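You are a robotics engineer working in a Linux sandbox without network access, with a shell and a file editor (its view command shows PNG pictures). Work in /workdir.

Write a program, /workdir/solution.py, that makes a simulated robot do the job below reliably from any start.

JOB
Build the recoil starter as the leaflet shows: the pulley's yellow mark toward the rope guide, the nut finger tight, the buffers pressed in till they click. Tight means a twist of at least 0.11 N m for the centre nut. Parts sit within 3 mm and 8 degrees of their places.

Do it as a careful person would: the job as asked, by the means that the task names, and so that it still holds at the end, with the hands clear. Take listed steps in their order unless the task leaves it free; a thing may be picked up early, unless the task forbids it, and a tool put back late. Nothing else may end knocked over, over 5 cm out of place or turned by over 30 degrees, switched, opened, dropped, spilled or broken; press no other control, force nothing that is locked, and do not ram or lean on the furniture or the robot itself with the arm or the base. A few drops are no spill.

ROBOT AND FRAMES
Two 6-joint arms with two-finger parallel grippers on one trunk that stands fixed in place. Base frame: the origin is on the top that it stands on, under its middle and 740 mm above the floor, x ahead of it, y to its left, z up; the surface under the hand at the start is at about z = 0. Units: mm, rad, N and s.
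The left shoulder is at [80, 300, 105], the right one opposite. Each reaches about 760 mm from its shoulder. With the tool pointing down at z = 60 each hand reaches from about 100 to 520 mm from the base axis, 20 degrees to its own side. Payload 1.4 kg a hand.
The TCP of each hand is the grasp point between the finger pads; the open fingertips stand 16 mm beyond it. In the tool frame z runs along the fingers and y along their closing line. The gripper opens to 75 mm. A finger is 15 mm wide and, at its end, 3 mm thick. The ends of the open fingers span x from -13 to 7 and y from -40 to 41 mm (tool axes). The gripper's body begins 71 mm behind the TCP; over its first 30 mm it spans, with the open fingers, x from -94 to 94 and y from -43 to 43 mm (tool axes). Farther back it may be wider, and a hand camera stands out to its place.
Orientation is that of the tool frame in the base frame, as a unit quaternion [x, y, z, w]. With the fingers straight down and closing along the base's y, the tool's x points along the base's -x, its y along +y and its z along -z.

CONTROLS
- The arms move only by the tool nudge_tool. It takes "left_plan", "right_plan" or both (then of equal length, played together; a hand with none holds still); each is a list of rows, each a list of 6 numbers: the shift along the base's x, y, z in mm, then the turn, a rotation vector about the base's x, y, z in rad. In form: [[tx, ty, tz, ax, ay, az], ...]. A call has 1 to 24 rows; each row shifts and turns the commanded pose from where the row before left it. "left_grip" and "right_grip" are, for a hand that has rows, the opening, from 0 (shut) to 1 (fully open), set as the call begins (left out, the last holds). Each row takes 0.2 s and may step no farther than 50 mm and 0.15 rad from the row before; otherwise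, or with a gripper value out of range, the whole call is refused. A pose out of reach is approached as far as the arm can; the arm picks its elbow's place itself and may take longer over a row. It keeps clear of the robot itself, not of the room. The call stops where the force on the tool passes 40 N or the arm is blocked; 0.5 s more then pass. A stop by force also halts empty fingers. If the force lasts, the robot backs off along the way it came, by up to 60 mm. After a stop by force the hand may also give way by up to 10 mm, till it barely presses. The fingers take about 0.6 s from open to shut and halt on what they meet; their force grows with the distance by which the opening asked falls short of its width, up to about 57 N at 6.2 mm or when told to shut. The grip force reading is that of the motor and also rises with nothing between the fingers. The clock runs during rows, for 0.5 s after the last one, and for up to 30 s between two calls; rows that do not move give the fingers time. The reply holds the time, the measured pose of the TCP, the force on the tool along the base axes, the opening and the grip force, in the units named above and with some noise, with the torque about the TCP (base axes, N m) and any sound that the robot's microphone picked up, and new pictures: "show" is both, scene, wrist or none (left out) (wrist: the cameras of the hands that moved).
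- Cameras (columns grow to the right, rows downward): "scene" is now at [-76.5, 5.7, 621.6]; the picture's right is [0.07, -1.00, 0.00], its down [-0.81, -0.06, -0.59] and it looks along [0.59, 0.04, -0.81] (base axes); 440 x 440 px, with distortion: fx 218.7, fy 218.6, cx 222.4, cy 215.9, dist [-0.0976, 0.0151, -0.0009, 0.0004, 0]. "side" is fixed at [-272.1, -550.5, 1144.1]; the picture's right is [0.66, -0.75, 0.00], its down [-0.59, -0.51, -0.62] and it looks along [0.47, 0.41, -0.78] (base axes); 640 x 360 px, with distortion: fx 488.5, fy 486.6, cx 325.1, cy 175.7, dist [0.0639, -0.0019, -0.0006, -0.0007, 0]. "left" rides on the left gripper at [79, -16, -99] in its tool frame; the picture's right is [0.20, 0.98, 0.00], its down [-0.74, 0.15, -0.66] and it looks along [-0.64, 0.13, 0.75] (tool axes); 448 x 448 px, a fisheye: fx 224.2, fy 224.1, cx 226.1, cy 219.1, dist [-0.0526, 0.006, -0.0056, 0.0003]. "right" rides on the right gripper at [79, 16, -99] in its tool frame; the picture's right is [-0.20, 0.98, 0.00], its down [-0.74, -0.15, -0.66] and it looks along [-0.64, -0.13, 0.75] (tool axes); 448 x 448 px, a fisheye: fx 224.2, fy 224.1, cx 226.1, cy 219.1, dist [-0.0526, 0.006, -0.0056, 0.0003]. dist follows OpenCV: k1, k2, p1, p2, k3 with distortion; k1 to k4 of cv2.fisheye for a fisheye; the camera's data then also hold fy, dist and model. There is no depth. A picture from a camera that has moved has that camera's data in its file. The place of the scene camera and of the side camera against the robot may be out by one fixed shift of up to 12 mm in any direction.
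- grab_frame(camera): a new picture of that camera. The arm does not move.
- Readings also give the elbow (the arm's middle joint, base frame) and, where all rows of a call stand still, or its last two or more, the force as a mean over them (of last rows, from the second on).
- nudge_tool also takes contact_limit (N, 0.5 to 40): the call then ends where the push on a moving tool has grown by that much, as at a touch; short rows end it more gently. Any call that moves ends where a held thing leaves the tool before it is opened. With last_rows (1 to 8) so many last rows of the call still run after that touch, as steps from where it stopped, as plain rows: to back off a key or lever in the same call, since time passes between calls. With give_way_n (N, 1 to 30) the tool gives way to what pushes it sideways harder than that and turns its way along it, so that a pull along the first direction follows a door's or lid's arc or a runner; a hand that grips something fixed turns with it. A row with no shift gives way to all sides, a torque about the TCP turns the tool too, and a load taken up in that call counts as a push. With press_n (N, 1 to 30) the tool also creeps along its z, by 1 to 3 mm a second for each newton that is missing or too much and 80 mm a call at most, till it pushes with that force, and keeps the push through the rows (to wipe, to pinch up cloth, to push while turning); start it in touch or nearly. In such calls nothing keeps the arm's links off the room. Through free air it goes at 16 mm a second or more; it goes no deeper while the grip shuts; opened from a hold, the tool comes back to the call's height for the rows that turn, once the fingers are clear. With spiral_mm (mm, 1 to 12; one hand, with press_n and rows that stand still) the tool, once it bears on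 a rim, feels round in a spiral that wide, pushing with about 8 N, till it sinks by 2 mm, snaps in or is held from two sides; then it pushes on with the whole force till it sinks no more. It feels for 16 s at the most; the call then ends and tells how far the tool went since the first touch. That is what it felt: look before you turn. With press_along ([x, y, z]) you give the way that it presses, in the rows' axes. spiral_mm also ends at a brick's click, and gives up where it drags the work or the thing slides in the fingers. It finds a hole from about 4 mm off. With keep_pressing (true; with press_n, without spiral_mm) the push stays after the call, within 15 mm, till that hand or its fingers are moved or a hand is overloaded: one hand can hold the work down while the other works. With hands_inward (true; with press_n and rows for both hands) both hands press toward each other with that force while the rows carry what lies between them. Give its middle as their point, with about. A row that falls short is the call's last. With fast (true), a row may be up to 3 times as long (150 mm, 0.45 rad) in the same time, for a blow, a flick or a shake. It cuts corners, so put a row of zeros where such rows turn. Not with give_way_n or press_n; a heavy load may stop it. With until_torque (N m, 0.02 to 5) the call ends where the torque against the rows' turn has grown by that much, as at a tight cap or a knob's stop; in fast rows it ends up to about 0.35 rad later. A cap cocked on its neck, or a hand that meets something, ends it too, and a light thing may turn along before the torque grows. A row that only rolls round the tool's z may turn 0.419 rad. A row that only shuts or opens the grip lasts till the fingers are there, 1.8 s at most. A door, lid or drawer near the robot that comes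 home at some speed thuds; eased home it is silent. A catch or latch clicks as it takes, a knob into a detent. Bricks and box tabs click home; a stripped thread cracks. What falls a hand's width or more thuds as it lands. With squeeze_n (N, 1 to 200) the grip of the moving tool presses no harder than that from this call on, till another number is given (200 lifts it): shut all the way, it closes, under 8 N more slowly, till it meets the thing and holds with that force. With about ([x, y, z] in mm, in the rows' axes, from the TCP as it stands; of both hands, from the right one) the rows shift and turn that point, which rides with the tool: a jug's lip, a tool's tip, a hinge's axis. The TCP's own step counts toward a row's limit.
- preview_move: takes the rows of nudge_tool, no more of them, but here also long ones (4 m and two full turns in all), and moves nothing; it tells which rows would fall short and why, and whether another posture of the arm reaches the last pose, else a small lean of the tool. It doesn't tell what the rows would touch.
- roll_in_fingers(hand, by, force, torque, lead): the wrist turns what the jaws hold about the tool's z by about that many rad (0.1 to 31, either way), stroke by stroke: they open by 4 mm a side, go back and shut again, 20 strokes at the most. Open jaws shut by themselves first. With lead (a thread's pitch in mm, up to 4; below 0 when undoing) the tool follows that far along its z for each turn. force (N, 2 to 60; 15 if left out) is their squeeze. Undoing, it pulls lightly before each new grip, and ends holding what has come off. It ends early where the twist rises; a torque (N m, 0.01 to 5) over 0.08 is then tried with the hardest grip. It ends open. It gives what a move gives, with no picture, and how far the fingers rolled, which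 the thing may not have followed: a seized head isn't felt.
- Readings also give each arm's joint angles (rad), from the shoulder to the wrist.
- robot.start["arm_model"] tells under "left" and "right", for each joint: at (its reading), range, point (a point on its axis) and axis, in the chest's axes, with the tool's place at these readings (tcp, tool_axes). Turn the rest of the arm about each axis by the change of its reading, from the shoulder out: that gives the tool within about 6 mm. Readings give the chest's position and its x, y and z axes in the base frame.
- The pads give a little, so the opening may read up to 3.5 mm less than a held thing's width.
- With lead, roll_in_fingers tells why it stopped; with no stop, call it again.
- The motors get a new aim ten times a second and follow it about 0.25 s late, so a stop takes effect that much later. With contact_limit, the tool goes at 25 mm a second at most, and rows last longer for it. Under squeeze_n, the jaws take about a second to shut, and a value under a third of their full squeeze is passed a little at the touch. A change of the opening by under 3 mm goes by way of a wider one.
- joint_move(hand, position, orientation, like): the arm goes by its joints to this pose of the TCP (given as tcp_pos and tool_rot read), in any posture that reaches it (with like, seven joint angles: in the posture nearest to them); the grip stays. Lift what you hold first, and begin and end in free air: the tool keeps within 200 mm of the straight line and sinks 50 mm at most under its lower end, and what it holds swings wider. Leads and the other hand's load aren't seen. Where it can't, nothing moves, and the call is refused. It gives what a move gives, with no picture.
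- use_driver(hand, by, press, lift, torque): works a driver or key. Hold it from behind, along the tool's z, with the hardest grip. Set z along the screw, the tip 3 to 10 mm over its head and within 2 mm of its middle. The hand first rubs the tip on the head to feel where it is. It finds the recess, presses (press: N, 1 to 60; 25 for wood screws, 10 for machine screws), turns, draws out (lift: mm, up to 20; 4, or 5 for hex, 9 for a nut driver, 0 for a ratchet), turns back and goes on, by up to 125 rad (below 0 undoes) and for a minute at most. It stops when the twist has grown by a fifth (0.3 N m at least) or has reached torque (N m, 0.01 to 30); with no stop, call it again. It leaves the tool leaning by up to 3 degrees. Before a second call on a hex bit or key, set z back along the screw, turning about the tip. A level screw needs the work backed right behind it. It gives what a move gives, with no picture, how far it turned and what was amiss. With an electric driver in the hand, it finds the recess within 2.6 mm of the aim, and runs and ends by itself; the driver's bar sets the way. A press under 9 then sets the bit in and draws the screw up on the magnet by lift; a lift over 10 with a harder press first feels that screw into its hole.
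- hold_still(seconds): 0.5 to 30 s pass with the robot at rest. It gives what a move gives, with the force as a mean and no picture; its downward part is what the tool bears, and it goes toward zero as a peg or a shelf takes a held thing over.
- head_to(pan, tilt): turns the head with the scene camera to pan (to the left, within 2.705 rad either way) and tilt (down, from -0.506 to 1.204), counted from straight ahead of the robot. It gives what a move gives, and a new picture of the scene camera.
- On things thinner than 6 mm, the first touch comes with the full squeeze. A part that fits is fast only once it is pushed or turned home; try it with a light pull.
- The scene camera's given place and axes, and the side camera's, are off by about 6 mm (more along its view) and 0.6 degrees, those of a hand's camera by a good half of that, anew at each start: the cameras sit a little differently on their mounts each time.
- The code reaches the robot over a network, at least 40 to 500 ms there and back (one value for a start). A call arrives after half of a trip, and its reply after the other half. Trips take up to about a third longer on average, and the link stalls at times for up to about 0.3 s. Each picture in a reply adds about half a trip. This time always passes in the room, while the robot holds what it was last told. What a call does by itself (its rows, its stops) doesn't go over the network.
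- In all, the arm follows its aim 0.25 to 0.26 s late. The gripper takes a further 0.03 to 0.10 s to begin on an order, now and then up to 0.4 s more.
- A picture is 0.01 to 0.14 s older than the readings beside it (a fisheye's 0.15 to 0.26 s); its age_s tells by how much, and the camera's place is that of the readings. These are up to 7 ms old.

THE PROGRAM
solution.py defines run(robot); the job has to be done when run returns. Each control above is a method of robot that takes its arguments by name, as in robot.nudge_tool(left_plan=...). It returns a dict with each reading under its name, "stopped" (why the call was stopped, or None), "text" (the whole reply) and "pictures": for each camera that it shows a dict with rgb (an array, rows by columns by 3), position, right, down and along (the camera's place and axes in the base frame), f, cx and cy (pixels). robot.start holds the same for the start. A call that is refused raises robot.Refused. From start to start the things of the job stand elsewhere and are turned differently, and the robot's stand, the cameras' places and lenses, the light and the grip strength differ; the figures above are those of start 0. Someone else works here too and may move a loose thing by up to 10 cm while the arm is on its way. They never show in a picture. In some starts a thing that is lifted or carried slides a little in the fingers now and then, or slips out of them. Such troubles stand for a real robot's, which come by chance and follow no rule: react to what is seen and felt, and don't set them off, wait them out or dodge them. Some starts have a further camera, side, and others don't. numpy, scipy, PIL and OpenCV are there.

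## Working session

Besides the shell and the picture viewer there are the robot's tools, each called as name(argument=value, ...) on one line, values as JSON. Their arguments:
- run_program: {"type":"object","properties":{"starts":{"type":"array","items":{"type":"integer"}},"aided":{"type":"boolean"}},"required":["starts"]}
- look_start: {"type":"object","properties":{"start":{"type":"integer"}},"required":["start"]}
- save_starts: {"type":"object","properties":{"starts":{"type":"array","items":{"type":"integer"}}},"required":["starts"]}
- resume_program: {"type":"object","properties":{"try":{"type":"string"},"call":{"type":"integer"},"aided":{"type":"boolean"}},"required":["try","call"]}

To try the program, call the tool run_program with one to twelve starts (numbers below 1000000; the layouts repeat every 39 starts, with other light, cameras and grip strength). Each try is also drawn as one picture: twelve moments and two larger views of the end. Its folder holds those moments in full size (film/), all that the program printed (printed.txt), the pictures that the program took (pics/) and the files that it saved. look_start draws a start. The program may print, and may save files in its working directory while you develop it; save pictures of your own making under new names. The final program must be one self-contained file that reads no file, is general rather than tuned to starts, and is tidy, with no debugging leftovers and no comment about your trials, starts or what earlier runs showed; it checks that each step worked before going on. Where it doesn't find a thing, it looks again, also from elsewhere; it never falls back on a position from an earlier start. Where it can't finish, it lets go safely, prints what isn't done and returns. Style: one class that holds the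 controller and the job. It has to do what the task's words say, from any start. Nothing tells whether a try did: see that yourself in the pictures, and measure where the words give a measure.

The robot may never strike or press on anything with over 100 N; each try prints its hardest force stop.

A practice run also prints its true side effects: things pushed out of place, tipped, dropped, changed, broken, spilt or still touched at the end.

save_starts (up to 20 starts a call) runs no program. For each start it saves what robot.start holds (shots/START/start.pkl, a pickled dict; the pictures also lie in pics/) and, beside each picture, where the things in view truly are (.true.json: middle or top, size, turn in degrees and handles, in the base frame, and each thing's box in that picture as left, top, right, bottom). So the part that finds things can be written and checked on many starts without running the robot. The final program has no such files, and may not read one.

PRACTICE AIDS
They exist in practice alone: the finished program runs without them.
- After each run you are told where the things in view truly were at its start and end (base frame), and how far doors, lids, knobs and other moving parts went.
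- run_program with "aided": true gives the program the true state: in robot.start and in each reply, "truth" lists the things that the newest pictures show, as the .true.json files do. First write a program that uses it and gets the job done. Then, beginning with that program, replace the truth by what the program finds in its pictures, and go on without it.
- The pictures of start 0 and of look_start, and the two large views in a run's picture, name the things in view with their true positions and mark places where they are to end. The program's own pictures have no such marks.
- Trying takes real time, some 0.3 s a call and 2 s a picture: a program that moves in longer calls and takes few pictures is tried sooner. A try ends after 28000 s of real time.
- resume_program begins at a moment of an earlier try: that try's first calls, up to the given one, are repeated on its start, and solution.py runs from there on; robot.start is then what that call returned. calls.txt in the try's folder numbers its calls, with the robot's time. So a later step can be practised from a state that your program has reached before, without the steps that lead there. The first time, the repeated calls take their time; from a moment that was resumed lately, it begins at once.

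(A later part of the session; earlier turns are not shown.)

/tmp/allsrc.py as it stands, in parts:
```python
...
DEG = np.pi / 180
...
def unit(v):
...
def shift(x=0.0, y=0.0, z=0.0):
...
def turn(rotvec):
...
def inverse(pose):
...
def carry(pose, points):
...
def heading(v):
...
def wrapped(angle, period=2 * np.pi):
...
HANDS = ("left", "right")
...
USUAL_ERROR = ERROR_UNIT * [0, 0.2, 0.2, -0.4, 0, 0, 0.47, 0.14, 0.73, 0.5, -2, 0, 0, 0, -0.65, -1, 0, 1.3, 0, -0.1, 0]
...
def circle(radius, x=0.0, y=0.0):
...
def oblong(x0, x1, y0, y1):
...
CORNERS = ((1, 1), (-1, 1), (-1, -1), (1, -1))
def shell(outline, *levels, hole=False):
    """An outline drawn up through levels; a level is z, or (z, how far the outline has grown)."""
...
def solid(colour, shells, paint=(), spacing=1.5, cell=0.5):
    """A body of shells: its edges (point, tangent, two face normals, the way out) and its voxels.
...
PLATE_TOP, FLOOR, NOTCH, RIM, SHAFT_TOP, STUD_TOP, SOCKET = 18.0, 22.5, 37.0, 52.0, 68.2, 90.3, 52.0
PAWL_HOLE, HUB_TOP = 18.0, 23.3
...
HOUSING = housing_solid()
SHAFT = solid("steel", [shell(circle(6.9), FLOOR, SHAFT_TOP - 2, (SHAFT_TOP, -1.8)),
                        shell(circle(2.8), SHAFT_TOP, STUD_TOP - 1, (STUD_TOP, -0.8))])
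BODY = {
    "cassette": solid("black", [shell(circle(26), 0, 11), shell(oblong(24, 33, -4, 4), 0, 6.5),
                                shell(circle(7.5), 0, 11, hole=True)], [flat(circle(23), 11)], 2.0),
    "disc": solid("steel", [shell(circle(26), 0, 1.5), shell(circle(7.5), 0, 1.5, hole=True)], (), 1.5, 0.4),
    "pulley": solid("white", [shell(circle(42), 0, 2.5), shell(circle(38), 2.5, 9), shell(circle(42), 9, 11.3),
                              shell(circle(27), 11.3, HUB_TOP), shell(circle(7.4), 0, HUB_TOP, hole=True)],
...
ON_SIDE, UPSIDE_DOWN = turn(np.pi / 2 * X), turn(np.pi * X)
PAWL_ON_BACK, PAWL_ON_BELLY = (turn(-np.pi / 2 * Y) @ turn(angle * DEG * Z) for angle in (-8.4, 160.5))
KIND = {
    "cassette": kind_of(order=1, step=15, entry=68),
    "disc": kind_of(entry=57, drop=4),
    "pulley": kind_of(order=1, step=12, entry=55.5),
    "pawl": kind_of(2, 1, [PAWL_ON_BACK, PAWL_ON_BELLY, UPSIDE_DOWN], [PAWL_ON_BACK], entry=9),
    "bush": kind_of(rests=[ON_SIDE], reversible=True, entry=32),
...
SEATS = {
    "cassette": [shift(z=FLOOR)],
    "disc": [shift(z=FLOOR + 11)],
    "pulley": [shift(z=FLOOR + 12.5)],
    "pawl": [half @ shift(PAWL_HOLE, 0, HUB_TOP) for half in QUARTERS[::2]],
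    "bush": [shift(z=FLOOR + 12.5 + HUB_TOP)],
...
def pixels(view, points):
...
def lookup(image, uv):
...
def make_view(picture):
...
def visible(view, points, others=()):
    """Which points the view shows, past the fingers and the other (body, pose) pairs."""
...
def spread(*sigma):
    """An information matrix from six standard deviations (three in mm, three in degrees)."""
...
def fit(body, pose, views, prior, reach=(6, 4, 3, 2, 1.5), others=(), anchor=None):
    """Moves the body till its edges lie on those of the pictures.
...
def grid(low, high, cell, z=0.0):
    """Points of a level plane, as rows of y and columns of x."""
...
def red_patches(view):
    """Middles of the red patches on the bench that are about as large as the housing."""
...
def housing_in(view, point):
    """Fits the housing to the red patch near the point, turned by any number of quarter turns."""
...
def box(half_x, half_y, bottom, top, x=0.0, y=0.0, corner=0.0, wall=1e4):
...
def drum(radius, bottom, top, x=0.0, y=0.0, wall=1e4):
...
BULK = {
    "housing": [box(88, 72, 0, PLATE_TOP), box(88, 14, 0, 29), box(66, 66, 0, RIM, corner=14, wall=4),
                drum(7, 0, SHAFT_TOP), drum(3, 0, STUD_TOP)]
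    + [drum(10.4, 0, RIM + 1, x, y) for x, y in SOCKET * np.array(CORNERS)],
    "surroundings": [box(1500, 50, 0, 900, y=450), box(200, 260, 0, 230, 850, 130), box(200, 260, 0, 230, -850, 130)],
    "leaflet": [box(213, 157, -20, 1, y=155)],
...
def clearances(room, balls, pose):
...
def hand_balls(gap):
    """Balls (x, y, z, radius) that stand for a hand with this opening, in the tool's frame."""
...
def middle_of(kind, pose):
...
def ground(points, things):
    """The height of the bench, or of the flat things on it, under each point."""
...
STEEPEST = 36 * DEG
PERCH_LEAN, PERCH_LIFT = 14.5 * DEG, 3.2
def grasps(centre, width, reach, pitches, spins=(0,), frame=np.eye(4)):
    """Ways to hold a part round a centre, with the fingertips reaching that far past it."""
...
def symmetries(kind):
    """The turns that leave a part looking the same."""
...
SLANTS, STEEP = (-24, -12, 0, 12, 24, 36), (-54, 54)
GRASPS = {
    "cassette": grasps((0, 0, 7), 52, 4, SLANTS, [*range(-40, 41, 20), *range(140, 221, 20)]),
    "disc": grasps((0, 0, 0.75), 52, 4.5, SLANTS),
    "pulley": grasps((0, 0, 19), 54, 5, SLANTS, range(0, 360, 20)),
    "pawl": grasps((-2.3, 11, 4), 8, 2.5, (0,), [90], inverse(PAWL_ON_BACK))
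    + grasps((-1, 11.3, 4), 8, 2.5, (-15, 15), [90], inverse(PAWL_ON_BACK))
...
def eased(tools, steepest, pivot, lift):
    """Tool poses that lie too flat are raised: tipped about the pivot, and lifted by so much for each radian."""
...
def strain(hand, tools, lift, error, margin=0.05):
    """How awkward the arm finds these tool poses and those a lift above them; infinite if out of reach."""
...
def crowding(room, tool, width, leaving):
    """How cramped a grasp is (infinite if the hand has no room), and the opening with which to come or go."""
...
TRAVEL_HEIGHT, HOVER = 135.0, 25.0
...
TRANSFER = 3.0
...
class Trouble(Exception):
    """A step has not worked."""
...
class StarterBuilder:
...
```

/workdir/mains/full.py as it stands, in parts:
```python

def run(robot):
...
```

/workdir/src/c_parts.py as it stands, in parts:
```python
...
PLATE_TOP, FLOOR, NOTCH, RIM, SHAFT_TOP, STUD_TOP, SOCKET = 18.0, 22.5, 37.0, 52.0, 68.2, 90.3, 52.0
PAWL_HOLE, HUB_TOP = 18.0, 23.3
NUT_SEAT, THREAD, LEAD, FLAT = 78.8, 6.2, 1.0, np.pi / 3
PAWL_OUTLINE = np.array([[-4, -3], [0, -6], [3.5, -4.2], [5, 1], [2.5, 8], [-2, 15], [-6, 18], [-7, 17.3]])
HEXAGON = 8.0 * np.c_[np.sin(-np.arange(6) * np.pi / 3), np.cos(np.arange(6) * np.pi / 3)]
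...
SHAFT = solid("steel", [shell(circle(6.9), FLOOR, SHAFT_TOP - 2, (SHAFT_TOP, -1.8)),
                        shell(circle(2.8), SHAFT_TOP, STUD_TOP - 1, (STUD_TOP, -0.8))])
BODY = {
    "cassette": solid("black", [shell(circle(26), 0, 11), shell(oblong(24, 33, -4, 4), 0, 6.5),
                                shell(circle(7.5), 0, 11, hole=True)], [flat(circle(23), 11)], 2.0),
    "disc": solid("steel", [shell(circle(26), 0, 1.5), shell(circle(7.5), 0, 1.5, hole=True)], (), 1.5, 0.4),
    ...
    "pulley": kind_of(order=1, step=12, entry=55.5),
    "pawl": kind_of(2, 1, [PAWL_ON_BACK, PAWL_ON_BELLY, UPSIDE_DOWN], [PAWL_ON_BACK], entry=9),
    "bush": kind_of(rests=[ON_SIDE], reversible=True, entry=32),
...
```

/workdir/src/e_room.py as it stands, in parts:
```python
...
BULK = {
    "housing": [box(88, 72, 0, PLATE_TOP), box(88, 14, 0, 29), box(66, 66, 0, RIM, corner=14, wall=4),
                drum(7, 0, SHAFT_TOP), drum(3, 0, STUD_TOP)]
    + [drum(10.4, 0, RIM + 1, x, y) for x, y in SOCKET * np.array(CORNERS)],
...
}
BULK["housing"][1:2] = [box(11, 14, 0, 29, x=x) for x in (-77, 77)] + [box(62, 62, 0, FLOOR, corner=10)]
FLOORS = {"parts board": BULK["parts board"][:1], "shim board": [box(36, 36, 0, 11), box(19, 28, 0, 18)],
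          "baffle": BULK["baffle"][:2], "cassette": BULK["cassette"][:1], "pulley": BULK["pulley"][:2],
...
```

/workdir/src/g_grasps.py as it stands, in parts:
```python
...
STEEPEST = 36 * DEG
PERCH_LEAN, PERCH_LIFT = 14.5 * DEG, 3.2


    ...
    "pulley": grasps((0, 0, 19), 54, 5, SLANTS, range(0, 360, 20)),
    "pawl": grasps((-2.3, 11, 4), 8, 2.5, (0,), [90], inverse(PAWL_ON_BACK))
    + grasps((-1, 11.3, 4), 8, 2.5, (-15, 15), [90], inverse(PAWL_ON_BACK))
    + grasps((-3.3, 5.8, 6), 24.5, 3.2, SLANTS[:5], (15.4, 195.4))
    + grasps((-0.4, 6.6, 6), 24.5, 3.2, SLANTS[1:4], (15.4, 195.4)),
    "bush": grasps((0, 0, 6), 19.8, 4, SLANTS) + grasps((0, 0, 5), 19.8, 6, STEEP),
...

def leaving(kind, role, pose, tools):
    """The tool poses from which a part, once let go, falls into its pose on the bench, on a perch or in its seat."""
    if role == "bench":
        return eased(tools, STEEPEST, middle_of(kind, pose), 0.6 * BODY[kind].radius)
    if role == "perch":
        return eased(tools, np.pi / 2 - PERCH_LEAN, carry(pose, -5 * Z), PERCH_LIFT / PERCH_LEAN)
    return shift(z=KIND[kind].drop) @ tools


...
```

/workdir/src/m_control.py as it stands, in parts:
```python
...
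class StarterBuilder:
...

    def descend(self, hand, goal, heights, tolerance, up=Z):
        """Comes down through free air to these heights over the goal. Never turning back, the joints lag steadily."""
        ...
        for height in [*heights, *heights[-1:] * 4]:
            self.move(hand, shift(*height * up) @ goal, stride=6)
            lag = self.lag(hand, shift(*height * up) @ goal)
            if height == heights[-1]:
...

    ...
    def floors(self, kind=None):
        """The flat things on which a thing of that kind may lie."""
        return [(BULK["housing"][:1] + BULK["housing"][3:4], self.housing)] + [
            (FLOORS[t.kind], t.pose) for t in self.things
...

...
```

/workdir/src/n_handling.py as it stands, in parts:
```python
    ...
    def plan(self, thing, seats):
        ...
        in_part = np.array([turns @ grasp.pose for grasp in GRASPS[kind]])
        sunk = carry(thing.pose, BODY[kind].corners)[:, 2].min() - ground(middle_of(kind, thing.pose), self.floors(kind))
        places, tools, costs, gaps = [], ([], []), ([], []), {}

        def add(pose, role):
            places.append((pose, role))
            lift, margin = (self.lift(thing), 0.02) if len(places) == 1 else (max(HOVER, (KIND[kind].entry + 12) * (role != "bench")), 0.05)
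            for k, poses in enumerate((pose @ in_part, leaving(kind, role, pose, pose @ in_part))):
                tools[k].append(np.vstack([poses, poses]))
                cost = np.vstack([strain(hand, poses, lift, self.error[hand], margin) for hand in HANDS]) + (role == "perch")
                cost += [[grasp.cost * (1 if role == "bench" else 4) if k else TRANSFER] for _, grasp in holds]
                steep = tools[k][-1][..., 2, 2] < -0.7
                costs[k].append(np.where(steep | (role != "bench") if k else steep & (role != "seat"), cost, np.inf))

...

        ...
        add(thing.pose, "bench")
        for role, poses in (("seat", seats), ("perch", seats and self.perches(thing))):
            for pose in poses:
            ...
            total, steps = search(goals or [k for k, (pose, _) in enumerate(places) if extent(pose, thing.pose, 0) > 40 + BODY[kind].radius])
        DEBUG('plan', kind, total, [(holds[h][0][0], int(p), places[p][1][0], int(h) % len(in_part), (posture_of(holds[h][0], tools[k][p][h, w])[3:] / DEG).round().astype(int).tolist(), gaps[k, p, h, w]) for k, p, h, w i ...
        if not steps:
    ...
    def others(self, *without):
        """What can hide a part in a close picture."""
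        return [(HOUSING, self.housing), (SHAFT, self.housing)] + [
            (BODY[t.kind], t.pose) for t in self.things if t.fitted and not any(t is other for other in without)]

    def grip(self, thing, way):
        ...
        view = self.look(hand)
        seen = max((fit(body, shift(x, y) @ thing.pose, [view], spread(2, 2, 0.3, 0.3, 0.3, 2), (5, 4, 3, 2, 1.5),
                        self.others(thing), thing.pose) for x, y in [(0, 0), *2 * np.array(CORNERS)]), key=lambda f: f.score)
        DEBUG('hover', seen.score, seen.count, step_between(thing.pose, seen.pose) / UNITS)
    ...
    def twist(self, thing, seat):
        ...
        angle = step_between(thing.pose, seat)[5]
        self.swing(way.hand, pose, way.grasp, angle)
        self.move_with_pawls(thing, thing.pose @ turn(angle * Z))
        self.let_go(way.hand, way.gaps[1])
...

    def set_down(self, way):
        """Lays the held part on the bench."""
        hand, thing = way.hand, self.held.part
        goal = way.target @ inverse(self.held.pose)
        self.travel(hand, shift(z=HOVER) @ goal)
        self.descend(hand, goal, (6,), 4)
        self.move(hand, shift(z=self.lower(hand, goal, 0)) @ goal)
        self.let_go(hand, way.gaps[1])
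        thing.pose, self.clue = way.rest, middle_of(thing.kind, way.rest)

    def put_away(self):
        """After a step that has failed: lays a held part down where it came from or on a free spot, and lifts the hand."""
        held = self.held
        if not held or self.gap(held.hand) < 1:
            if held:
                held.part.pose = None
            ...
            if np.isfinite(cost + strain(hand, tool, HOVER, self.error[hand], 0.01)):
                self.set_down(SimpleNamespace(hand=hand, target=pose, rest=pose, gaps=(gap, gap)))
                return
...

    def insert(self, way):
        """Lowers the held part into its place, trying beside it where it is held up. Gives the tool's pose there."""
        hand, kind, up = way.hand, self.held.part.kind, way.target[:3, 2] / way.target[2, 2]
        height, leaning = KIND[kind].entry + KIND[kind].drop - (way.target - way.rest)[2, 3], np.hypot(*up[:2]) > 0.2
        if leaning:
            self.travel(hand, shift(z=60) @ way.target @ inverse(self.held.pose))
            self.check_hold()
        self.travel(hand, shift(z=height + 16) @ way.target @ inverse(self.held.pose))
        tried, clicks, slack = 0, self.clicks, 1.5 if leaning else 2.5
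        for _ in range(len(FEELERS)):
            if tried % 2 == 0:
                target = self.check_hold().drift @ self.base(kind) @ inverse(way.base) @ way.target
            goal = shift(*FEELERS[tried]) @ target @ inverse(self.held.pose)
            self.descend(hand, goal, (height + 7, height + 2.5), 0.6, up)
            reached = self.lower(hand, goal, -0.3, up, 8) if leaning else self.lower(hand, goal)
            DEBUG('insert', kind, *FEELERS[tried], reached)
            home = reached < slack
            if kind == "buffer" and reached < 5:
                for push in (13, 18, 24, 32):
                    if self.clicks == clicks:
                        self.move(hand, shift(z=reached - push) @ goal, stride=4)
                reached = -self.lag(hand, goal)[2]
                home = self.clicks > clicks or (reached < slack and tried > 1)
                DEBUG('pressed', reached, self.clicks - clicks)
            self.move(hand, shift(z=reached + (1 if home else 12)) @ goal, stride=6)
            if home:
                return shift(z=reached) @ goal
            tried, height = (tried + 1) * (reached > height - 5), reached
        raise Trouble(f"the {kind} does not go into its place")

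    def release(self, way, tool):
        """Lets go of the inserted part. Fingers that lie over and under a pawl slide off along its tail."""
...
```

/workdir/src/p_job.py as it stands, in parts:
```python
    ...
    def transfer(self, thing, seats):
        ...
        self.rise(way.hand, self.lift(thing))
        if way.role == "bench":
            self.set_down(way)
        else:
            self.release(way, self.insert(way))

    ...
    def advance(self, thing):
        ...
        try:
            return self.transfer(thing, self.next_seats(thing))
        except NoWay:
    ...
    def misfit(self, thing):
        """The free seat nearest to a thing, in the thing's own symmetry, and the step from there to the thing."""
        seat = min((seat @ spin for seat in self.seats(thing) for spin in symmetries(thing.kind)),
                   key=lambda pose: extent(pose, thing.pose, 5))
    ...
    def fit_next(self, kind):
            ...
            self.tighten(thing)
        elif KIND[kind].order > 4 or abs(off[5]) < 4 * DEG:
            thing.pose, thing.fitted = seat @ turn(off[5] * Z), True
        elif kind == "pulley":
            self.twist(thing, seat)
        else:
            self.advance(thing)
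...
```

```bash
cd /workdir && cat > /tmp/a.py <<'E'
from rv import *
ims=[]
for r,s in ((32,4),(32,7)):
    V=views(r,s,0,400); b=state(r,s); row=[]
    for sx,sy in CORNERS:
        c=np.array([88*sx,72*sy,18.]); best=[]
        for v in V[20:]:
            P=carry(v.housing,c+np.array([[0,0,0],[-8*sx,0,0],[0,-8*sy,0]])); 
            if visible(v,P,[(HOUSING,v.housing)]).all(): best.append((np.linalg.norm(v.pose[:3,3]-P[0]),v))
        v=min(best,key=lambda x:x[0])[1]; H=fit(HOUSING,v.housing,[v],spread(2,2,2,.6,.6,.6)).pose
        g=grid(c[:2]-25,c[:2]+25,0.2,18.); im=np.ascontiguousarray(lookup(v.rgb,pixels(v,carry(H,g))))
        for k in range(0,250,25): im[k,125]=im[125,k]=(0,255,255); im[k,124]=im[124,k]=(0,255,255)
        row.append(im[::-1]); print(carry(inverse(H),v.pose[:3,3]))
    ims.append(np.hstack(row))
Image.fromarray(np.vstack(ims)).save('v/a.png')
E
./py /tmp/a.py
```

```text
[ 40.86  76.08 152.73]
[-28.46 -86.43 184.58]
[-176.94  -15.89  151.51]
[ 99.54 -19.98 179.71]
[230.22  33.41  87.29]
[-75.63 -30.63 156.15]
[-75.63 -30.63 156.15]
[116.7  -19.95 153.57]
```

View /workdir/v/a.png

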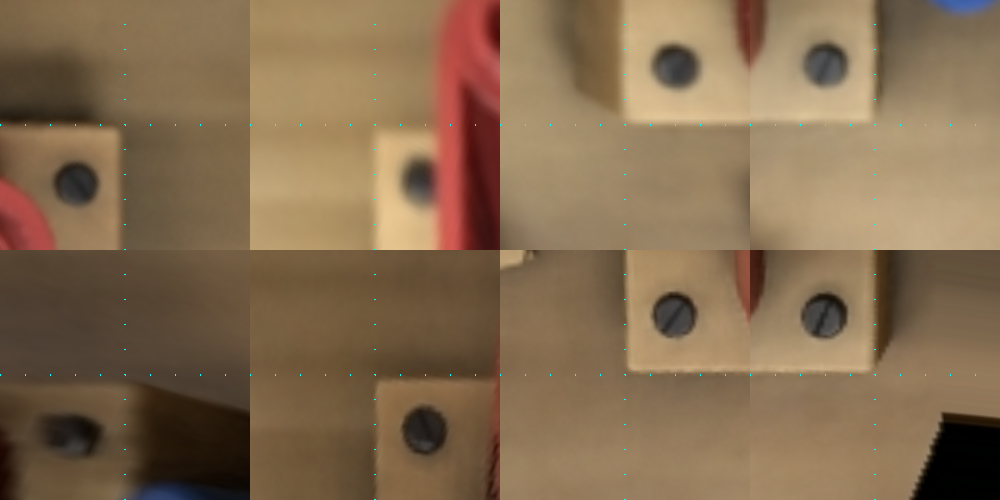

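```bash
cd /workdir && cat > /tmp/a.py <<'E'
from rv import *
import collections
# housing positions from barrel / leaflet truth is not listed; use red patch of the scene picture
out=[]
for i in range(39):
    S=pickle.load(open(f'shots/{i}/start.pkl','rb')); v=make_view(S['pictures']['scene']); p=red_patches(v)
    f=housing_in(v,p[0]) if p else None
    out.append((i,*(np.r_[f.pose[:2,3],wrapped(heading(f.pose[:,0]),np.pi/2)/DEG].round().astype(int).tolist() if f else [])))
print(sorted(out,key=lambda o:o[2] if len(o)>2 else 0))
E
./py /tmp/a.py
cat > /tmp/b.py <<'E'
from rv import *
b=state(32,4,201); b.error={h:USUAL_ERROR for h in HANDS}; b.clutter=[]
for t in b.things:
    if not t.fitted: t.pose=None
def G(sl,top,reach,zc):
    # lean toward +x of the pawl; top: camera on top at insertion
    for spin in (17,197):
        for s in (sl,-sl):
            g=grasps((-3.3,5.8,zc),24.5,0,[s],[spin])[0]; p=g.pose@shift(z=-2.5)
            if p[0,2]<0 and (p[2,0]>0)==top:
                d=(reach-5.5*np.cos(sl*DEG))/np.sin(sl*DEG); return p@shift(z=d)
for hx,hy in ((340,-160),(340,-60),(340,40),(340,140),(290,-100),(360,0),(340,348)):
    H=shift(hx,hy)@turn(-90*DEG*Z); M=H@inverse(b.housing); b.housing=H
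    for t in b.things:
        if t.fitted: t.pose=M@t.pose
    room=b.room(None); print('HOUSING',hx,hy)
    for hole,seat in zip('RL',SEATS['pawl']):
        for h in HANDS:
            for top in (1,0):
                res=[]
                for sl in (30,35,40,45,50,55):
                    for nm,reach,zc in (('D',6.7,4.5),('s',4.4,1.5)):
                        g=G(sl,top,reach,zc); t=shift(z=3)@b.base('pawl')@seat@g; c=strain(h,t,25,b.error[h])+crowding(room,t,24.5,1)[0]
                        if not np.isfinite(c): continue
                        ok=[]
                        for k,(sx,sy) in enumerate(CORNERS):
                            for yaw in range(0,360,15):
                                P=H@shift(82*sx,66*sy,18)@turn(yaw*DEG*Z)@PAWL_ON_BACK@shift(5,-4,-3.3)
                                tip=carry(inverse(H)@P,[-7,17.3,4]); 
                                if max(abs(tip[0])-87.5,abs(tip[1])-71.5)<3: continue
                                t=P@g; c2=strain(h,t,25,b.error[h])
                                if np.isfinite(c2): c2+=crowding(room,t,24.5,0)[0]
                                if np.isfinite(c2): ok.append((c2,k))
                        if ok: res.append('%d%s %.1f/%.1f(%d)'%(sl,nm,c,min(ok)[0],len(ok)))
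                if res: print('  ',hole,h,'top' if top else 'under',' '.join(res))
E
./py /tmp/b.py
```

```text
[(1, 346, -161, 0), (28, 334, -159, 0), (9, 331, -156, 1), (7, 338, -153, 0), (34, 290, -114, 0), (6, 301, -101, 0), (16, 355, -80, -44), (5, 329, -76, -1), (36, 289, -68, -1), (26, 355, -66, 0), (4, 334, -63, 0), (24, 333, -58, -1), (29, 337, -56, 0), (23, 347, -54, 0), (14, 338, -45, 0), (17, 285, -12, 0), (38, 337, 2, 0), (21, 341, 5, 0), (2, 345, 30, 0), (19, 344, 30, 0), (12, 298, 38, 0), (18, 296, 38, -1), (30, 339, 39, 0), (13, 296, 41, 0), (0, 339, 43, 1), (8, 340, 45, 0), (31, 289, 52, 0), (33, 343, 82, -1), (20, 291, 83, 0), (27, 344, 92, 0), (37, 288, 92, 0), (25, 288, 101, 0), (35, 341, 128, 0), (22, 346, 137, 0), (15, 346, 138, -1), (32, 342, 144, 0), (10, 289, 148, 1), (11, 343, 149, 0), (3, 336, 344, 0)]
HOUSING 340 -160
   R right top 40D 0.5/0.5(3) 40s 0.5/0.4(11) 45D 0.6/0.3(6) 45s 0.8/0.3(13) 50D 1.0/0.3(6) 50s 1.6/0.2(13)
   R right under 45D 0.4/0.5(5) 45s 0.6/0.4(12) 50D 0.5/0.3(6) 50s 0.8/0.3(13)
   L left under 45D 0.3/0.9(2) 45s 0.5/0.8(5) 50D 0.4/0.9(1) 50s 0.7/0.7(4) 55D 0.5/0.7(1) 55s 1.2/0.6(4)
   L right top 40D 0.8/0.5(3) 40s 0.9/0.4(11) 45D 1.3/0.3(6) 45s 1.6/0.3(13) 50D 2.5/0.3(6) 50s 3.1/0.2(13)
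HOUSING 340 -60
   R right top 40D 0.4/0.5(3) 40s 0.5/0.5(11) 45D 0.6/0.3(5) 45s 0.8/0.3(12) 50D 0.9/0.3(6) 50s 1.5/0.2(13)
   R right under 45D 0.4/0.7(4) 45s 0.5/0.6(9) 50D 0.4/0.5(4) 50s 0.7/0.4(9) 55D 0.5/0.4(5) 55s 1.2/0.4(12)
   L left under 45D 0.3/0.8(2) 45s 0.5/0.7(5) 50D 0.4/0.5(2) 50s 0.7/0.5(5) 55D 0.5/0.5(2) 55s 1.2/0.4(5)
HOUSING 340 40
   R right top 40D 0.5/0.5(2) 40s 0.5/0.4(11) 45D 0.6/0.3(4) 45s 0.8/0.3(11) 50D 0.9/0.2(4) 50s 1.5/0.2(11)
   R right under 45D 0.3/0.8(2) 45s 0.5/0.7(6) 50D 0.4/0.5(2) 50s 0.7/0.5(6) 55D 0.5/0.3(3) 55s 1.2/0.3(8)
   L left under 45D 0.3/0.8(3) 45s 0.5/0.7(7) 50D 0.4/0.5(3) 50s 0.7/0.5(6) 55D 0.5/0.3(4) 55s 1.2/0.3(7)
HOUSING 340 140
   R right under 45D 0.3/0.9(1) 45s 0.5/0.7(3) 50D 0.4/0.5(1) 50s 0.7/0.5(3) 55D 0.5/0.3(1) 55s 1.2/0.3(4)
   L left top 40D 0.6/0.5(2) 40s 0.6/0.4(11) 45D 0.7/0.3(4) 45s 0.9/0.3(12) 50D 1.0/0.2(5) 50s 1.6/0.2(13)
   L left under 45D 0.3/0.5(4) 45s 0.5/0.4(9) 50D 0.4/0.3(5) 50s 0.7/0.3(10) 55D 0.5/0.2(5) 55s 1.2/0.2(10)
HOUSING 290 -100
   R right top 40D 0.5/0.7(1) 40s 0.5/0.6(10) 45D 0.6/0.6(3) 45s 0.8/0.5(10) 50D 0.9/0.4(3) 50s 1.5/0.4(10)
   R right under 45D 0.4/0.6(5) 45s 0.5/0.5(10) 50D 0.4/0.4(6) 50s 0.7/0.4(12) 55D 0.5/0.3(7) 55s 1.2/0.3(15)
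   L left under 45D 0.3/0.6(3) 45s 0.5/0.4(4) 50D 0.4/0.4(4) 50s 0.7/0.3(6) 55D 0.5/0.3(3) 55s 1.2/0.3(6)
   L right top 40D 2.7/0.7(1) 40s 2.9/0.6(10)
HOUSING 360 0
   R right top 40D 0.5/0.5(2) 40s 0.5/0.4(10) 45D 0.6/0.3(4) 45s 0.8/0.3(10) 50D 0.9/0.2(4) 50s 1.5/0.2(11)
   R right under 45D 0.4/1.5(2) 45s 0.5/0.7(7) 50D 0.4/0.8(3) 50s 0.7/0.6(8) 55D 0.5/0.4(3) 55s 1.2/0.4(9)
   L left under 45D 0.3/1.5(2) 45s 0.5/0.7(5) 50D 0.4/0.8(3) 50s 0.7/0.6(6) 55D 0.5/0.6(3) 55s 1.2/0.5(6)
HOUSING 340 348
   R left top 40D 0.7/0.5(4) 40s 0.7/0.4(11) 45D 0.9/0.3(5) 45s 1.2/0.3(12) 50D 1.5/0.3(6) 50s 2.2/0.2(13)
   L left top 40D 0.5/0.5(4) 40s 0.6/0.4(11) 45D 0.7/0.3(5) 45s 0.9/0.3(12) 50D 1.0/0.3(6) 50s 1.6/0.2(13)
   L left under 45D 0.5/0.5(6) 45s 0.6/0.4(13)
```

```bash
cd /workdir && cat tools/ed.py; cat > /tmp/a.py <<'E'
from rv import *
ims=[]
for r,s,lo,hi in ((32,0,105,111),(32,4,102,109)):
    for v in views(r,s,lo,hi)[-2:]:
        H=fit(HOUSING,v.housing,[v],spread(2,2,2,.6,.6,.6)).pose
        ims.append(overlay(v,BODY['cassette'],H@SEATS['cassette'][0],half=60,n=420))
Image.fromarray(np.vstack([np.hstack(ims[:2]),np.hstack(ims[2:4])])).save('v/a.png')
E
./py /tmp/a.py
```

```text
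import re,glob
def rep(old,new,count=1):
    hits=[f for f in sorted(glob.glob('/workdir/src/*.py')) if old in open(f).read()]
    assert len(hits)==1,(hits,old[:80])
    s=open(hits[0]).read(); assert count==0 or s.count(old)==count,(s.count(old),old[:80]); open(hits[0],'w').write(s.replace(old,new))
def span(name):
    for f in sorted(glob.glob('/workdir/src/*.py')):
        s=open(f).read(); m=re.search(r'^( *)def '+name+r'\(',s,re.M)
        if m:
            e=re.compile(r'^ {0,%d}[^ \n]'%len(m.group(1)),re.M).search(s,m.end())
            return f,s,m.start(),e.start() if e else len(s),len(m.group(1))
    raise KeyError(name)
def setdef(name,text):
    f,s,a,b,ind=span(name); text=text.strip('\n')
    open(f,'w').write(s[:a]+(text+('\n\n' if ind else '\n\n\n') if text else '')+s[b:])
def after(name,text):
    f,s,a,b,ind=span(name); open(f,'w').write(s[:b]+text.strip('\n')+('\n\n' if ind else '\n\n\n')+s[b:])
if __name__=='__main__':
    import sys
    for n in sys.argv[1:]:
        f,s,a,b,_=span(n); print(s[a:b].rstrip()+'\n')
```

View /workdir/v/a.png

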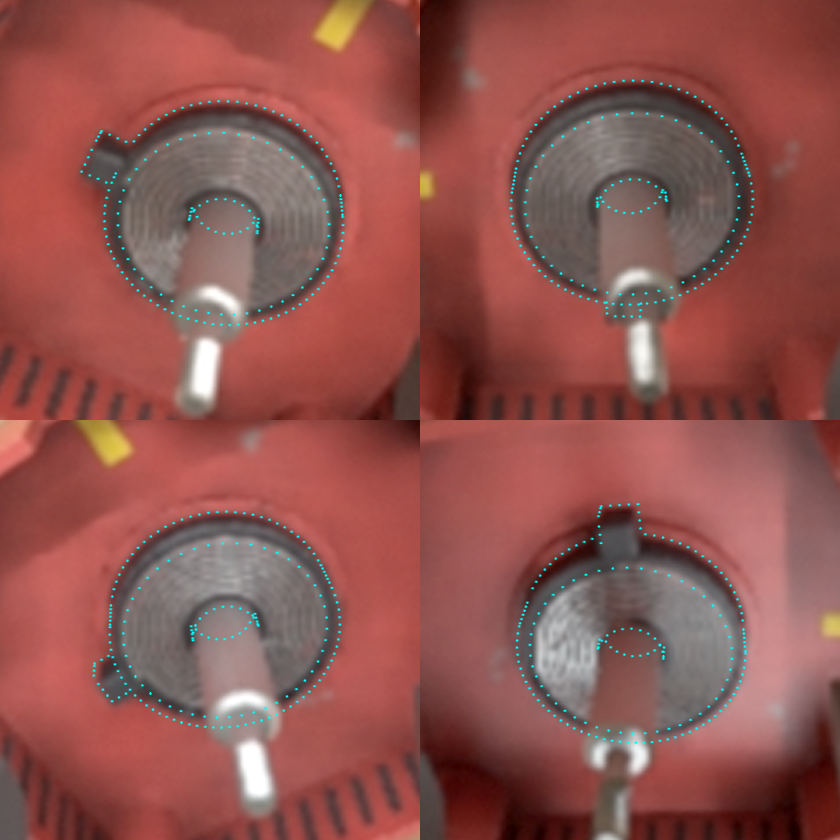

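```bash
cd /workdir && cp -r src /workdir/data/src_perch && cat > /tmp/e.py <<'E'
from ed import *
rep('''                        shell(circle(2.8), SHAFT_TOP, STUD_TOP - 1, (STUD_TOP, -0.8))])
''','''                        shell(circle(2.8), SHAFT_TOP, STUD_TOP - 1, (STUD_TOP, -0.8))])
RING = solid("red", [shell(circle(30.5), FLOOR, FLOOR + 5), shell(circle(27), FLOOR, FLOOR + 5, hole=True),
                     shell(oblong(25, 32, -5, 5), FLOOR, FLOOR + 5, hole=True)], (), 20)
''')
rep('return [(HOUSING, self.housing), (SHAFT, self.housing)] + [','return [(body, self.housing) for body in (HOUSING, SHAFT, RING)] + [')
rep('PAWL_HOLE, HUB_TOP = 18.0, 23.3\n','PAWL_HOLE, HUB_TOP = 18.0, 23.3\nPLATE = np.array([87.5, 71.5])\n')
rep('"housing": [box(88, 72, 0, PLATE_TOP), box(88, 14, 0, 29), box(66, 66, 0, RIM, corner=14, wall=4),\n                drum(7, 0, SHAFT_TOP), drum(3, 0, STUD_TOP)]',
    '"housing": [box(*PLATE, 0, PLATE_TOP), box(62, 62, 0, FLOOR, corner=10), box(66, 66, 0, RIM, corner=14, wall=4),\n                box(11, 14, 0, 29, x=-77), box(11, 14, 0, 29, x=77), drum(7, 0, SHAFT_TOP), drum(3, 0, STUD_TOP)]')
rep('BULK["housing"][1:2] = [box(11, 14, 0, 29, x=x) for x in (-77, 77)] + [box(62, 62, 0, FLOOR, corner=10)]\n','')
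rep('(BULK["housing"][:1] + BULK["housing"][3:4], self.housing)','(BULK["housing"][:2], self.housing)')
rep('PERCH_LEAN, PERCH_LIFT = 14.5 * DEG, 3.2\n','')
rep('''    + grasps((-0.4, 6.6, 6), 24.5, 3.2, SLANTS[1:4], (15.4, 195.4)),''','''    + grasps((-3.3, 5.8, 6.5), 24.5, 6.7, (-41, -45, -49), [17])
    + grasps((-3.3, 5.8, 6.5), 24.5, 6.7, (41, 45, 49), [197]),''')
setdef('leaving','''
def leaving(kind, role, pose, tools):
    """The tool poses from which a part, once let go, falls into its pose on the bench, on a ledge or in its seat."""
    if role == "bench":
        return eased(tools, STEEPEST, middle_of(kind, pose), 0.6 * BODY[kind].radius)
    return shift(z=KIND[kind].drop) @ tools
''')
setdef('next_seats','')
rep('self.next_seats(thing)','self.seats(thing)')
setdef('perches','''
    def ledges(self, thing):
        """Where a pawl can lie to be taken by its ends: on its back across a corner of the housing's plate."""
        poses = [shift(*(PLATE - 5.5) * corner, PLATE_TOP) @ turn(angle * DEG * Z) @ PAWL_ON_BACK @ shift(5, -4, -3.3)
                 for corner in CORNERS for angle in range(5, 360, 10) if thing.kind == "pawl"]
        return [self.housing @ pose for pose in poses if (abs(carry(pose, (-7, 17.3, 4))[:2]) - PLATE).max() > 3]
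''')
rep('''margin) for hand in HANDS]) + (role == "perch")''','''margin) for hand in HANDS])''')
rep('''cost += [[grasp.cost * (1 if role == "bench" else 4) if k else TRANSFER]''','''cost += [[grasp.cost * (4 if role == "seat" else 1) if k else TRANSFER]''')
rep('''(KIND[kind].entry + 12) * (role != "bench")''','''(KIND[kind].entry + 12) * (role == "seat")''')
rep('''                steep = tools[k][-1][..., 2, 2] < -0.7
                costs[k].append(np.where(steep | (role != "bench") if k else steep & (role != "seat"), cost, np.inf))''',
'''                steep = tools[k][-1][..., 2, 2] < (-0.6 if kind == "pawl" else -0.7)
                costs[k].append(np.where(steep & (k == 1 or role != "seat"), cost, np.inf))''')
rep('("perch", seats and self.perches(thing))','("ledge", seats and self.ledges(thing))')
rep('''        sunk = carry(thing.pose, BODY[kind].corners)[:, 2].min() - ground(middle_of(kind, thing.pose), self.floors(kind))
''','''        corners = carry(thing.pose, BODY[kind].corners)
        sunk = corners[:, 2].min() - ground(corners, self.floors(kind)).max()
''')
setdef('set_down','''
    def set_down(self, way):
        """Lays the held part on the bench or, with more care, on a ledge."""
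        hand, thing = way.hand, self.held.part
        goal = way.target @ inverse(self.held.pose)
        self.travel(hand, shift(z=HOVER) @ goal)
        if way.role == "ledge":
            goal = self.check_hold().drift @ way.target @ inverse(self.held.pose)
            self.descend(hand, goal, (12, 4), 0.8)
        else:
            self.descend(hand, goal, (6,), 4)
        self.move(hand, shift(z=self.lower(hand, goal, 0)) @ goal)
        self.let_go(hand, way.gaps[1])
        thing.pose, self.clue = way.rest, middle_of(thing.kind, way.rest)
''')
rep('SimpleNamespace(hand=hand, target=pose, rest=pose, gaps=(gap, gap))','SimpleNamespace(hand=hand, role="bench", target=pose, rest=pose, gaps=(gap, gap))')
setdef('insert','''
    def insert(self, way):
        """Lowers the held part into its seat, trying beside it where it is held up, and lets go of it there."""
        hand, thing = way.hand, self.held.part
        kind, height = thing.kind, KIND[thing.kind].entry
        self.travel(hand, shift(z=height + 16) @ way.target @ inverse(self.held.pose))
        tried, clicks = 0, self.clicks
        for _ in FEELERS:
            if tried % 2 == 0:
                target = self.check_hold().drift @ self.base(kind) @ inverse(way.base) @ way.target
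            goal = shift(*FEELERS[tried]) @ target @ inverse(self.held.pose)
            self.descend(hand, goal, (height + 7, height + 2.5), 0.6)
            reached = self.lower(hand, goal, 0 if kind == "pawl" else -3)
            DEBUG('insert', kind, *FEELERS[tried], reached)
            home = reached < 2.5
            if kind == "buffer" and reached < 5:
                for push in (13, 18, 24, 32):
                    if self.clicks == clicks:
                        self.move(hand, shift(z=reached - push) @ goal, stride=4)
                reached = -self.lag(hand, goal)[2]
                home = self.clicks > clicks or (reached < 2.5 and tried > 1)
                DEBUG('pressed', reached, self.clicks - clicks)
            self.move(hand, shift(z=reached + (1 if home else 12)) @ goal, stride=6)
            if home:
                thing.pose = self.base(kind) @ inverse(way.base) @ way.rest
                self.clue = middle_of(kind, thing.pose)
                self.let_go(hand, way.gaps[1])
                return
            tried, height = (tried + 1) * (reached > height - 5), reached
        raise Trouble(f"the {kind} does not go into its place")
''')
setdef('release','')
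rep('''        if way.role == "bench":
            self.set_down(way)
        else:
            self.release(way, self.insert(way))''','''        if way.role == "seat":
            self.insert(way)
        else:
            self.set_down(way)''')
rep('def descend(self, hand, goal, heights, tolerance, up=Z):','def descend(self, hand, goal, heights, tolerance):')
rep('''            self.move(hand, shift(*height * up) @ goal, stride=6)
            lag = self.lag(hand, shift(*height * up) @ goal)''','''            self.move(hand, shift(z=height) @ goal, stride=6)
            lag = self.lag(hand, shift(z=height) @ goal)''')
setdef('lower','''
    def lower(self, hand, goal, deepest):
        """Goes down toward the goal, always aiming a little below the tool, till it is held up. Gives its height over the goal."""
        height, stalls = -self.lag(hand, goal)[2], 0
        while stalls < 2 and height > deepest:
            aim = height - (9 if stalls else min(6, height - deepest + 2))
            self.move(hand, shift(z=aim) @ goal, stride=4)
            lag = self.lag(hand, goal)
            DEBUG('   lower', aim, -lag / UNITS, self.reply[hand + '_wrist_force'], self.reply['stopped'])
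            stalls, height = (stalls + 1) * (height + lag[2] < 1.2), -lag[2]
            if not stalls:
                self.trim(hand, lag * [0.6, 0.6, 0, 0, 0, 0])
        return height
''')
rep('''        seen = max((fit(body, shift(x, y) @ thing.pose, [view], spread(2, 2, 0.3, 0.3, 0.3, 2), (5, 4, 3, 2, 1.5),
                        self.others(thing), thing.pose) for x, y in [(0, 0), *2 * np.array(CORNERS)]), key=lambda f: f.score)''',
'''        from_above = unit(view.pose[:3, 3] - thing.pose[:3, 3])[2] > 0.4
        doubt = spread(2, 2, 0.3, 0.3, 0.3, 2) if from_above else spread(1, 1, 0.8, 0.3, 0.3, 1)
        seen = max((fit(body, shift(x, y) @ thing.pose, [view], doubt, (5, 4, 3, 2, 1.5), self.others(thing), thing.pose)
                    for x, y in [(0, 0), *2 * np.array(CORNERS)]), key=lambda f: f.score)''')
rep('''        elif KIND[kind].order > 4 or abs(off[5]) < 4 * DEG:
            thing.pose, thing.fitted = seat @ turn(off[5] * Z), True
        elif kind == "pulley":
            self.twist(thing, seat)
''','''        elif kind in ("pulley", "pawl") and abs(off[5]) > 3.5 * DEG:
            self.twist(thing, seat)
        elif KIND[kind].order > 4 or abs(off[5]) < 10 * DEG:
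            thing.pose, thing.fitted = seat @ turn(off[5] * Z), True
''')
rep('''        self.swing(way.hand, pose, way.grasp, angle)
''','''        self.swing(way.hand, pose, inverse(self.held.pose), angle)
''') if 0 else None
E
./py /tmp/e.py && cat > /tmp/a.py <<'E'
from rv import *
for r,s,c in ((32,4,201),(32,5,210),(32,7,230)):
    b=state(r,s,c)
    if not b.fitted('pulley'): b=state(r,s)
    for t in b.loose('pawl'):
        for seat in b.seats(t):
            t0=time.time()
            try: w=b.plan(t,[seat]); print('    %.1fs'%(time.time()-t0),carry(inverse(b.housing),w.rest[:3,3]))
            except NoWay: pass
E
./py /tmp/a.py | cut -c1-260 | sed 's/, /,/g'
```

```text
plan pawl inf []
plan pawl inf []
plan pawl inf []
plan pawl inf []
plan pawl inf []
plan pawl inf []
plan pawl 10.312127857241688 [('r',0,'b',2,[7,2,5],20),('r',43,'l',2,[14,4,17],20),('r',43,'l',13,[-8,-49,-89],36.5),('r',1,'s',13,[-3,41,-85],36.5)]
    0.7s [-76.62 -64.03  22.36]
plan pawl 10.693608321171032 [('r',0,'b',2,[7,2,5],20),('r',37,'l',2,[6,-14,-68],13),('l',37,'l',17,[-15,-44,81],36.5),('l',1,'s',17,[42,-17,-18],36.5)]
    0.5s [-80.99  60.36  22.36]
plan pawl 9.950186500750124 [('r',0,'b',0,[0,0,-47],20),('r',42,'l',0,[0,0,16],20),('r',42,'l',13,[-10,-49,-92],36.5),('r',1,'s',13,[-16,38,-65],36.5)]
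    0.9s [-76.36 -64.99  22.36]
plan pawl 10.403503956357412 [('r',0,'b',0,[0,0,-47],20),('r',42,'l',0,[0,0,16],20),('r',42,'l',13,[-10,-49,-92],36.5),('r',1,'s',13,[-27,-32,47],36.5)]
    1.0s [-76.36 -64.99  22.36]
plan pawl inf []
plan pawl inf []
```

```bash
cd /workdir && cat > /tmp/e.py <<'E'
from ed import *
rep('(0,), [90], inverse(PAWL_ON_BACK))','[0], (90, 270), inverse(PAWL_ON_BACK))')
rep('(-15, 15), [90], inverse(PAWL_ON_BACK))','(-15, 15), (90, 270), inverse(PAWL_ON_BACK))')
rep('''DEBUG('plan', kind, total,''','''DEBUG('plan', kind, round(total, 1),''')
E
./py /tmp/e.py; ./py /tmp/a.py | cut -c1-260 | sed 's/, /,/g'
```

```text
plan pawl 10.4 [('r',0,'b',5,[14,3,10],20),('r',60,'l',5,[4,-14,-73],16),('r',60,'l',16,[48,12,22],36.5),('r',1,'s',16,[-3,41,-85],36.5)]
    0.8s [ 81.99 -60.27  22.36]
plan pawl 11.1 [('r',0,'b',5,[14,3,10],20),('r',37,'l',5,[-6,14,114],16),('l',37,'l',20,[-15,-44,81],36.5),('l',1,'s',20,[42,-18,-19],36.5)]
    0.5s [-80.99  60.36  22.36]
plan pawl inf []
plan pawl inf []
plan pawl 10.5 [('r',0,'b',5,[11,11,43],20),('r',60,'l',5,[4,-14,-74],16),('r',60,'l',16,[49,10,20],36.5),('r',1,'s',16,[-3,41,-85],36.5)]
    1.0s [ 81.99 -60.27  22.36]
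plan pawl 10.6 [('r',0,'b',1,[0,1,40],20),('r',37,'l',1,[0,0,107],13),('l',37,'l',20,[-15,-44,81],36.5),('l',1,'s',20,[42,-17,-18],36.5)]
    0.5s [-80.99  60.36  22.36]
plan pawl 10.3 [('r',0,'b',3,[7,2,5],20),('r',43,'l',3,[14,4,17],20),('r',43,'l',16,[-8,-49,-89],36.5),('r',1,'s',16,[-3,41,-85],36.5)]
    0.7s [-76.62 -64.03  22.36]
plan pawl 10.7 [('r',0,'b',3,[7,2,5],20),('r',37,'l',3,[6,-14,-68],13),('l',37,'l',20,[-15,-44,81],36.5),('l',1,'s',20,[42,-17,-18],36.5)]
    0.5s [-80.99  60.36  22.36]
plan pawl 10.0 [('r',0,'b',0,[0,0,-47],20),('r',42,'l',0,[0,0,16],20),('r',42,'l',16,[-10,-49,-92],36.5),('r',1,'s',16,[-16,38,-65],36.5)]
    1.3s [-76.36 -64.99  22.36]
plan pawl 10.4 [('r',0,'b',0,[0,0,-47],20),('r',42,'l',0,[0,0,16],20),('r',42,'l',16,[-10,-49,-92],36.5),('r',1,'s',16,[-27,-32,47],36.5)]
    1.2s [-76.36 -64.99  22.36]
plan pawl inf []
plan pawl inf []
```

```bash
cd /workdir && cat > tools/why.py <<'E'
from rv import *
def why(b,t):
    room=b.room(None,[t]); print(t.kind,middle_of(t.kind,t.pose),'axes',t.pose[:3,1],t.pose[:3,2],'low',carry(t.pose,BODY[t.kind].corners)[:,2].min())
    for h in HANDS:
        out=[]
        for j,g in enumerate(GRASPS[t.kind]):
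            T=t.pose@symmetries(t.kind)@g.pose; T=T[T[:,2,2]<-0.6]
            if not len(T): continue
            s=strain(h,T,25,b.error[h],0.02); T=T[np.isfinite(s)]
            if not len(T): out.append('%d-'%j); continue
            c=max((min((clearances(room,hand_balls(round(g.width+5)),shift(z=u)@x) for u in(1.5,8,18)),key=min) for x in T),key=min)
            out.append('%d:%.1f/%.1f@%d'%(j,s.min(),c.min(),c.argmin()))
        print('  ',h,*out)
E
cat > /tmp/b.py <<'E'
from why import *
for r,s,c in ((32,4,201),(32,7,230)):
    b=state(r,s,c); why(b,b.loose('pawl')[1])
E
./py /tmp/b.py
```

```text
pawl [ 462.35 -290.67    8.25] axes [-0.73 -0.68 -0.  ] [ 0.  0. -1.] low -0.2960672551626127
   left
   right
pawl [ 162.59 -191.13   11.55] axes [ 0.2  -0.97  0.12] [ 0.03 -0.12 -0.99] low 1.6343050454563315
   left
   right
```

```bash
cd /workdir && cat > /tmp/e.py <<'E'
from ed import *
rep('''(41, 45, 49), [197]),''','''(41, 45, 49), [197])
    + grasps((0, 0, -6), 5.2, 4, (-36, 36) + STEEP, (-8.4, 171.6), UPSIDE_DOWN),''')
rep('[PAWL_ON_BACK], entry=9)','[PAWL_ON_BACK, UPSIDE_DOWN], entry=9)')
E
./py /tmp/e.py; CK="32:4:201" ./build mains/full.py; (for i in $(seq 40); do sleep 20; top -b -n1 | sed -n '8,10p' | awk '{printf "%s %s %s | ",$6,$9,$12}'; echo; done > /tmp/top.txt 2>&1 &)
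```

```text
2017 solution.py
```

resume_program(try="032_start4", call=201, aided=true)

```text
start 4: the program ran to its end; ended at 1673 s after 614 calls; force stops 0; side effects: none; picture: runs/033_start4/film.png
truly, at the start (base frame, mm): spring cassette middle [530.0, 226.0, 6.0], turned 73.0 degrees; spring cover disc middle [244.0, 136.0, 19.0], turned -108.0 degrees; rope pulley middle [361.0, 249.0, 13.0], turned -88.0 degrees; pawl middle [483.0, -163.0, 4.0], turned 28.0 degrees; pawl middle [465.0, -288.0, 4.0], turned 23.0 degrees; friction bush middle [179.0, -310.0, 5.0], turned 16.0 degrees; pawl retainer middle [371.0, 123.0, 6.0], turned -74.0 degrees; rope guide middle [467.0, 177.0, 9.0], turned 138.0 degrees; air baffle middle [466.0, -388.0, 8.0], turned 2.0 degrees; centre nut middle [236.0, -21.0, 6.0], turned 163.0 degrees; corner buffer middle [220.0, 50.0, 11.0], turned 157.0 degrees; corner buffer middle [176.0, -383.0, 11.0], turned -76.0 degrees; corner buffer middle [218.0, -118.0, 11.0], turned 26.0 degrees; corner buffer middle [300.0, -165.0, 11.0], turned 68.0 degrees; starter parts board middle [275.0, -285.0, 12.0], turned -90.0 degrees; shim board middle [244.0, 136.0, 9.0], turned -108.0 degrees
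truly, at the end (base frame, mm): spring cassette middle [340.0, -63.0, 28.0], turned -89.0 degrees; spring cover disc middle [340.0, -60.0, 34.0], turned -138.0 degrees; rope pulley middle [340.0, -60.0, 48.0], turned -91.0 degrees; pawl middle [347.0, -77.0, 58.0], turned -91.0 degrees; pawl middle [335.0, -44.0, 58.0], turned 92.0 degrees; friction bush middle [340.0, -60.0, 62.0], turned -108.0 degrees; pawl retainer middle [339.0, -60.0, 73.0], turned 48.0 degrees; rope guide middle [276.0, -60.0, 43.0], turned 90.0 degrees; air baffle middle [340.0, -59.0, 60.0], turned 90.0 degrees; centre nut middle [340.0, -60.0, 85.0], turned 149.0 degrees; corner buffer middle [392.0, -8.0, 56.0], turned 143.0 degrees; corner buffer middle [288.0, -8.0, 56.0], turned -176.0 degrees; corner buffer middle [392.0, -112.0, 56.0], turned 161.0 degrees; corner buffer middle [288.0, -112.0, 56.0], turned 80.0 degrees; cylinder barrel middle [255.0, -528.0, 30.0], turned -90.0 degrees; starter parts board middle [275.0, -285.0, 12.0], turned -90.0 degrees
```

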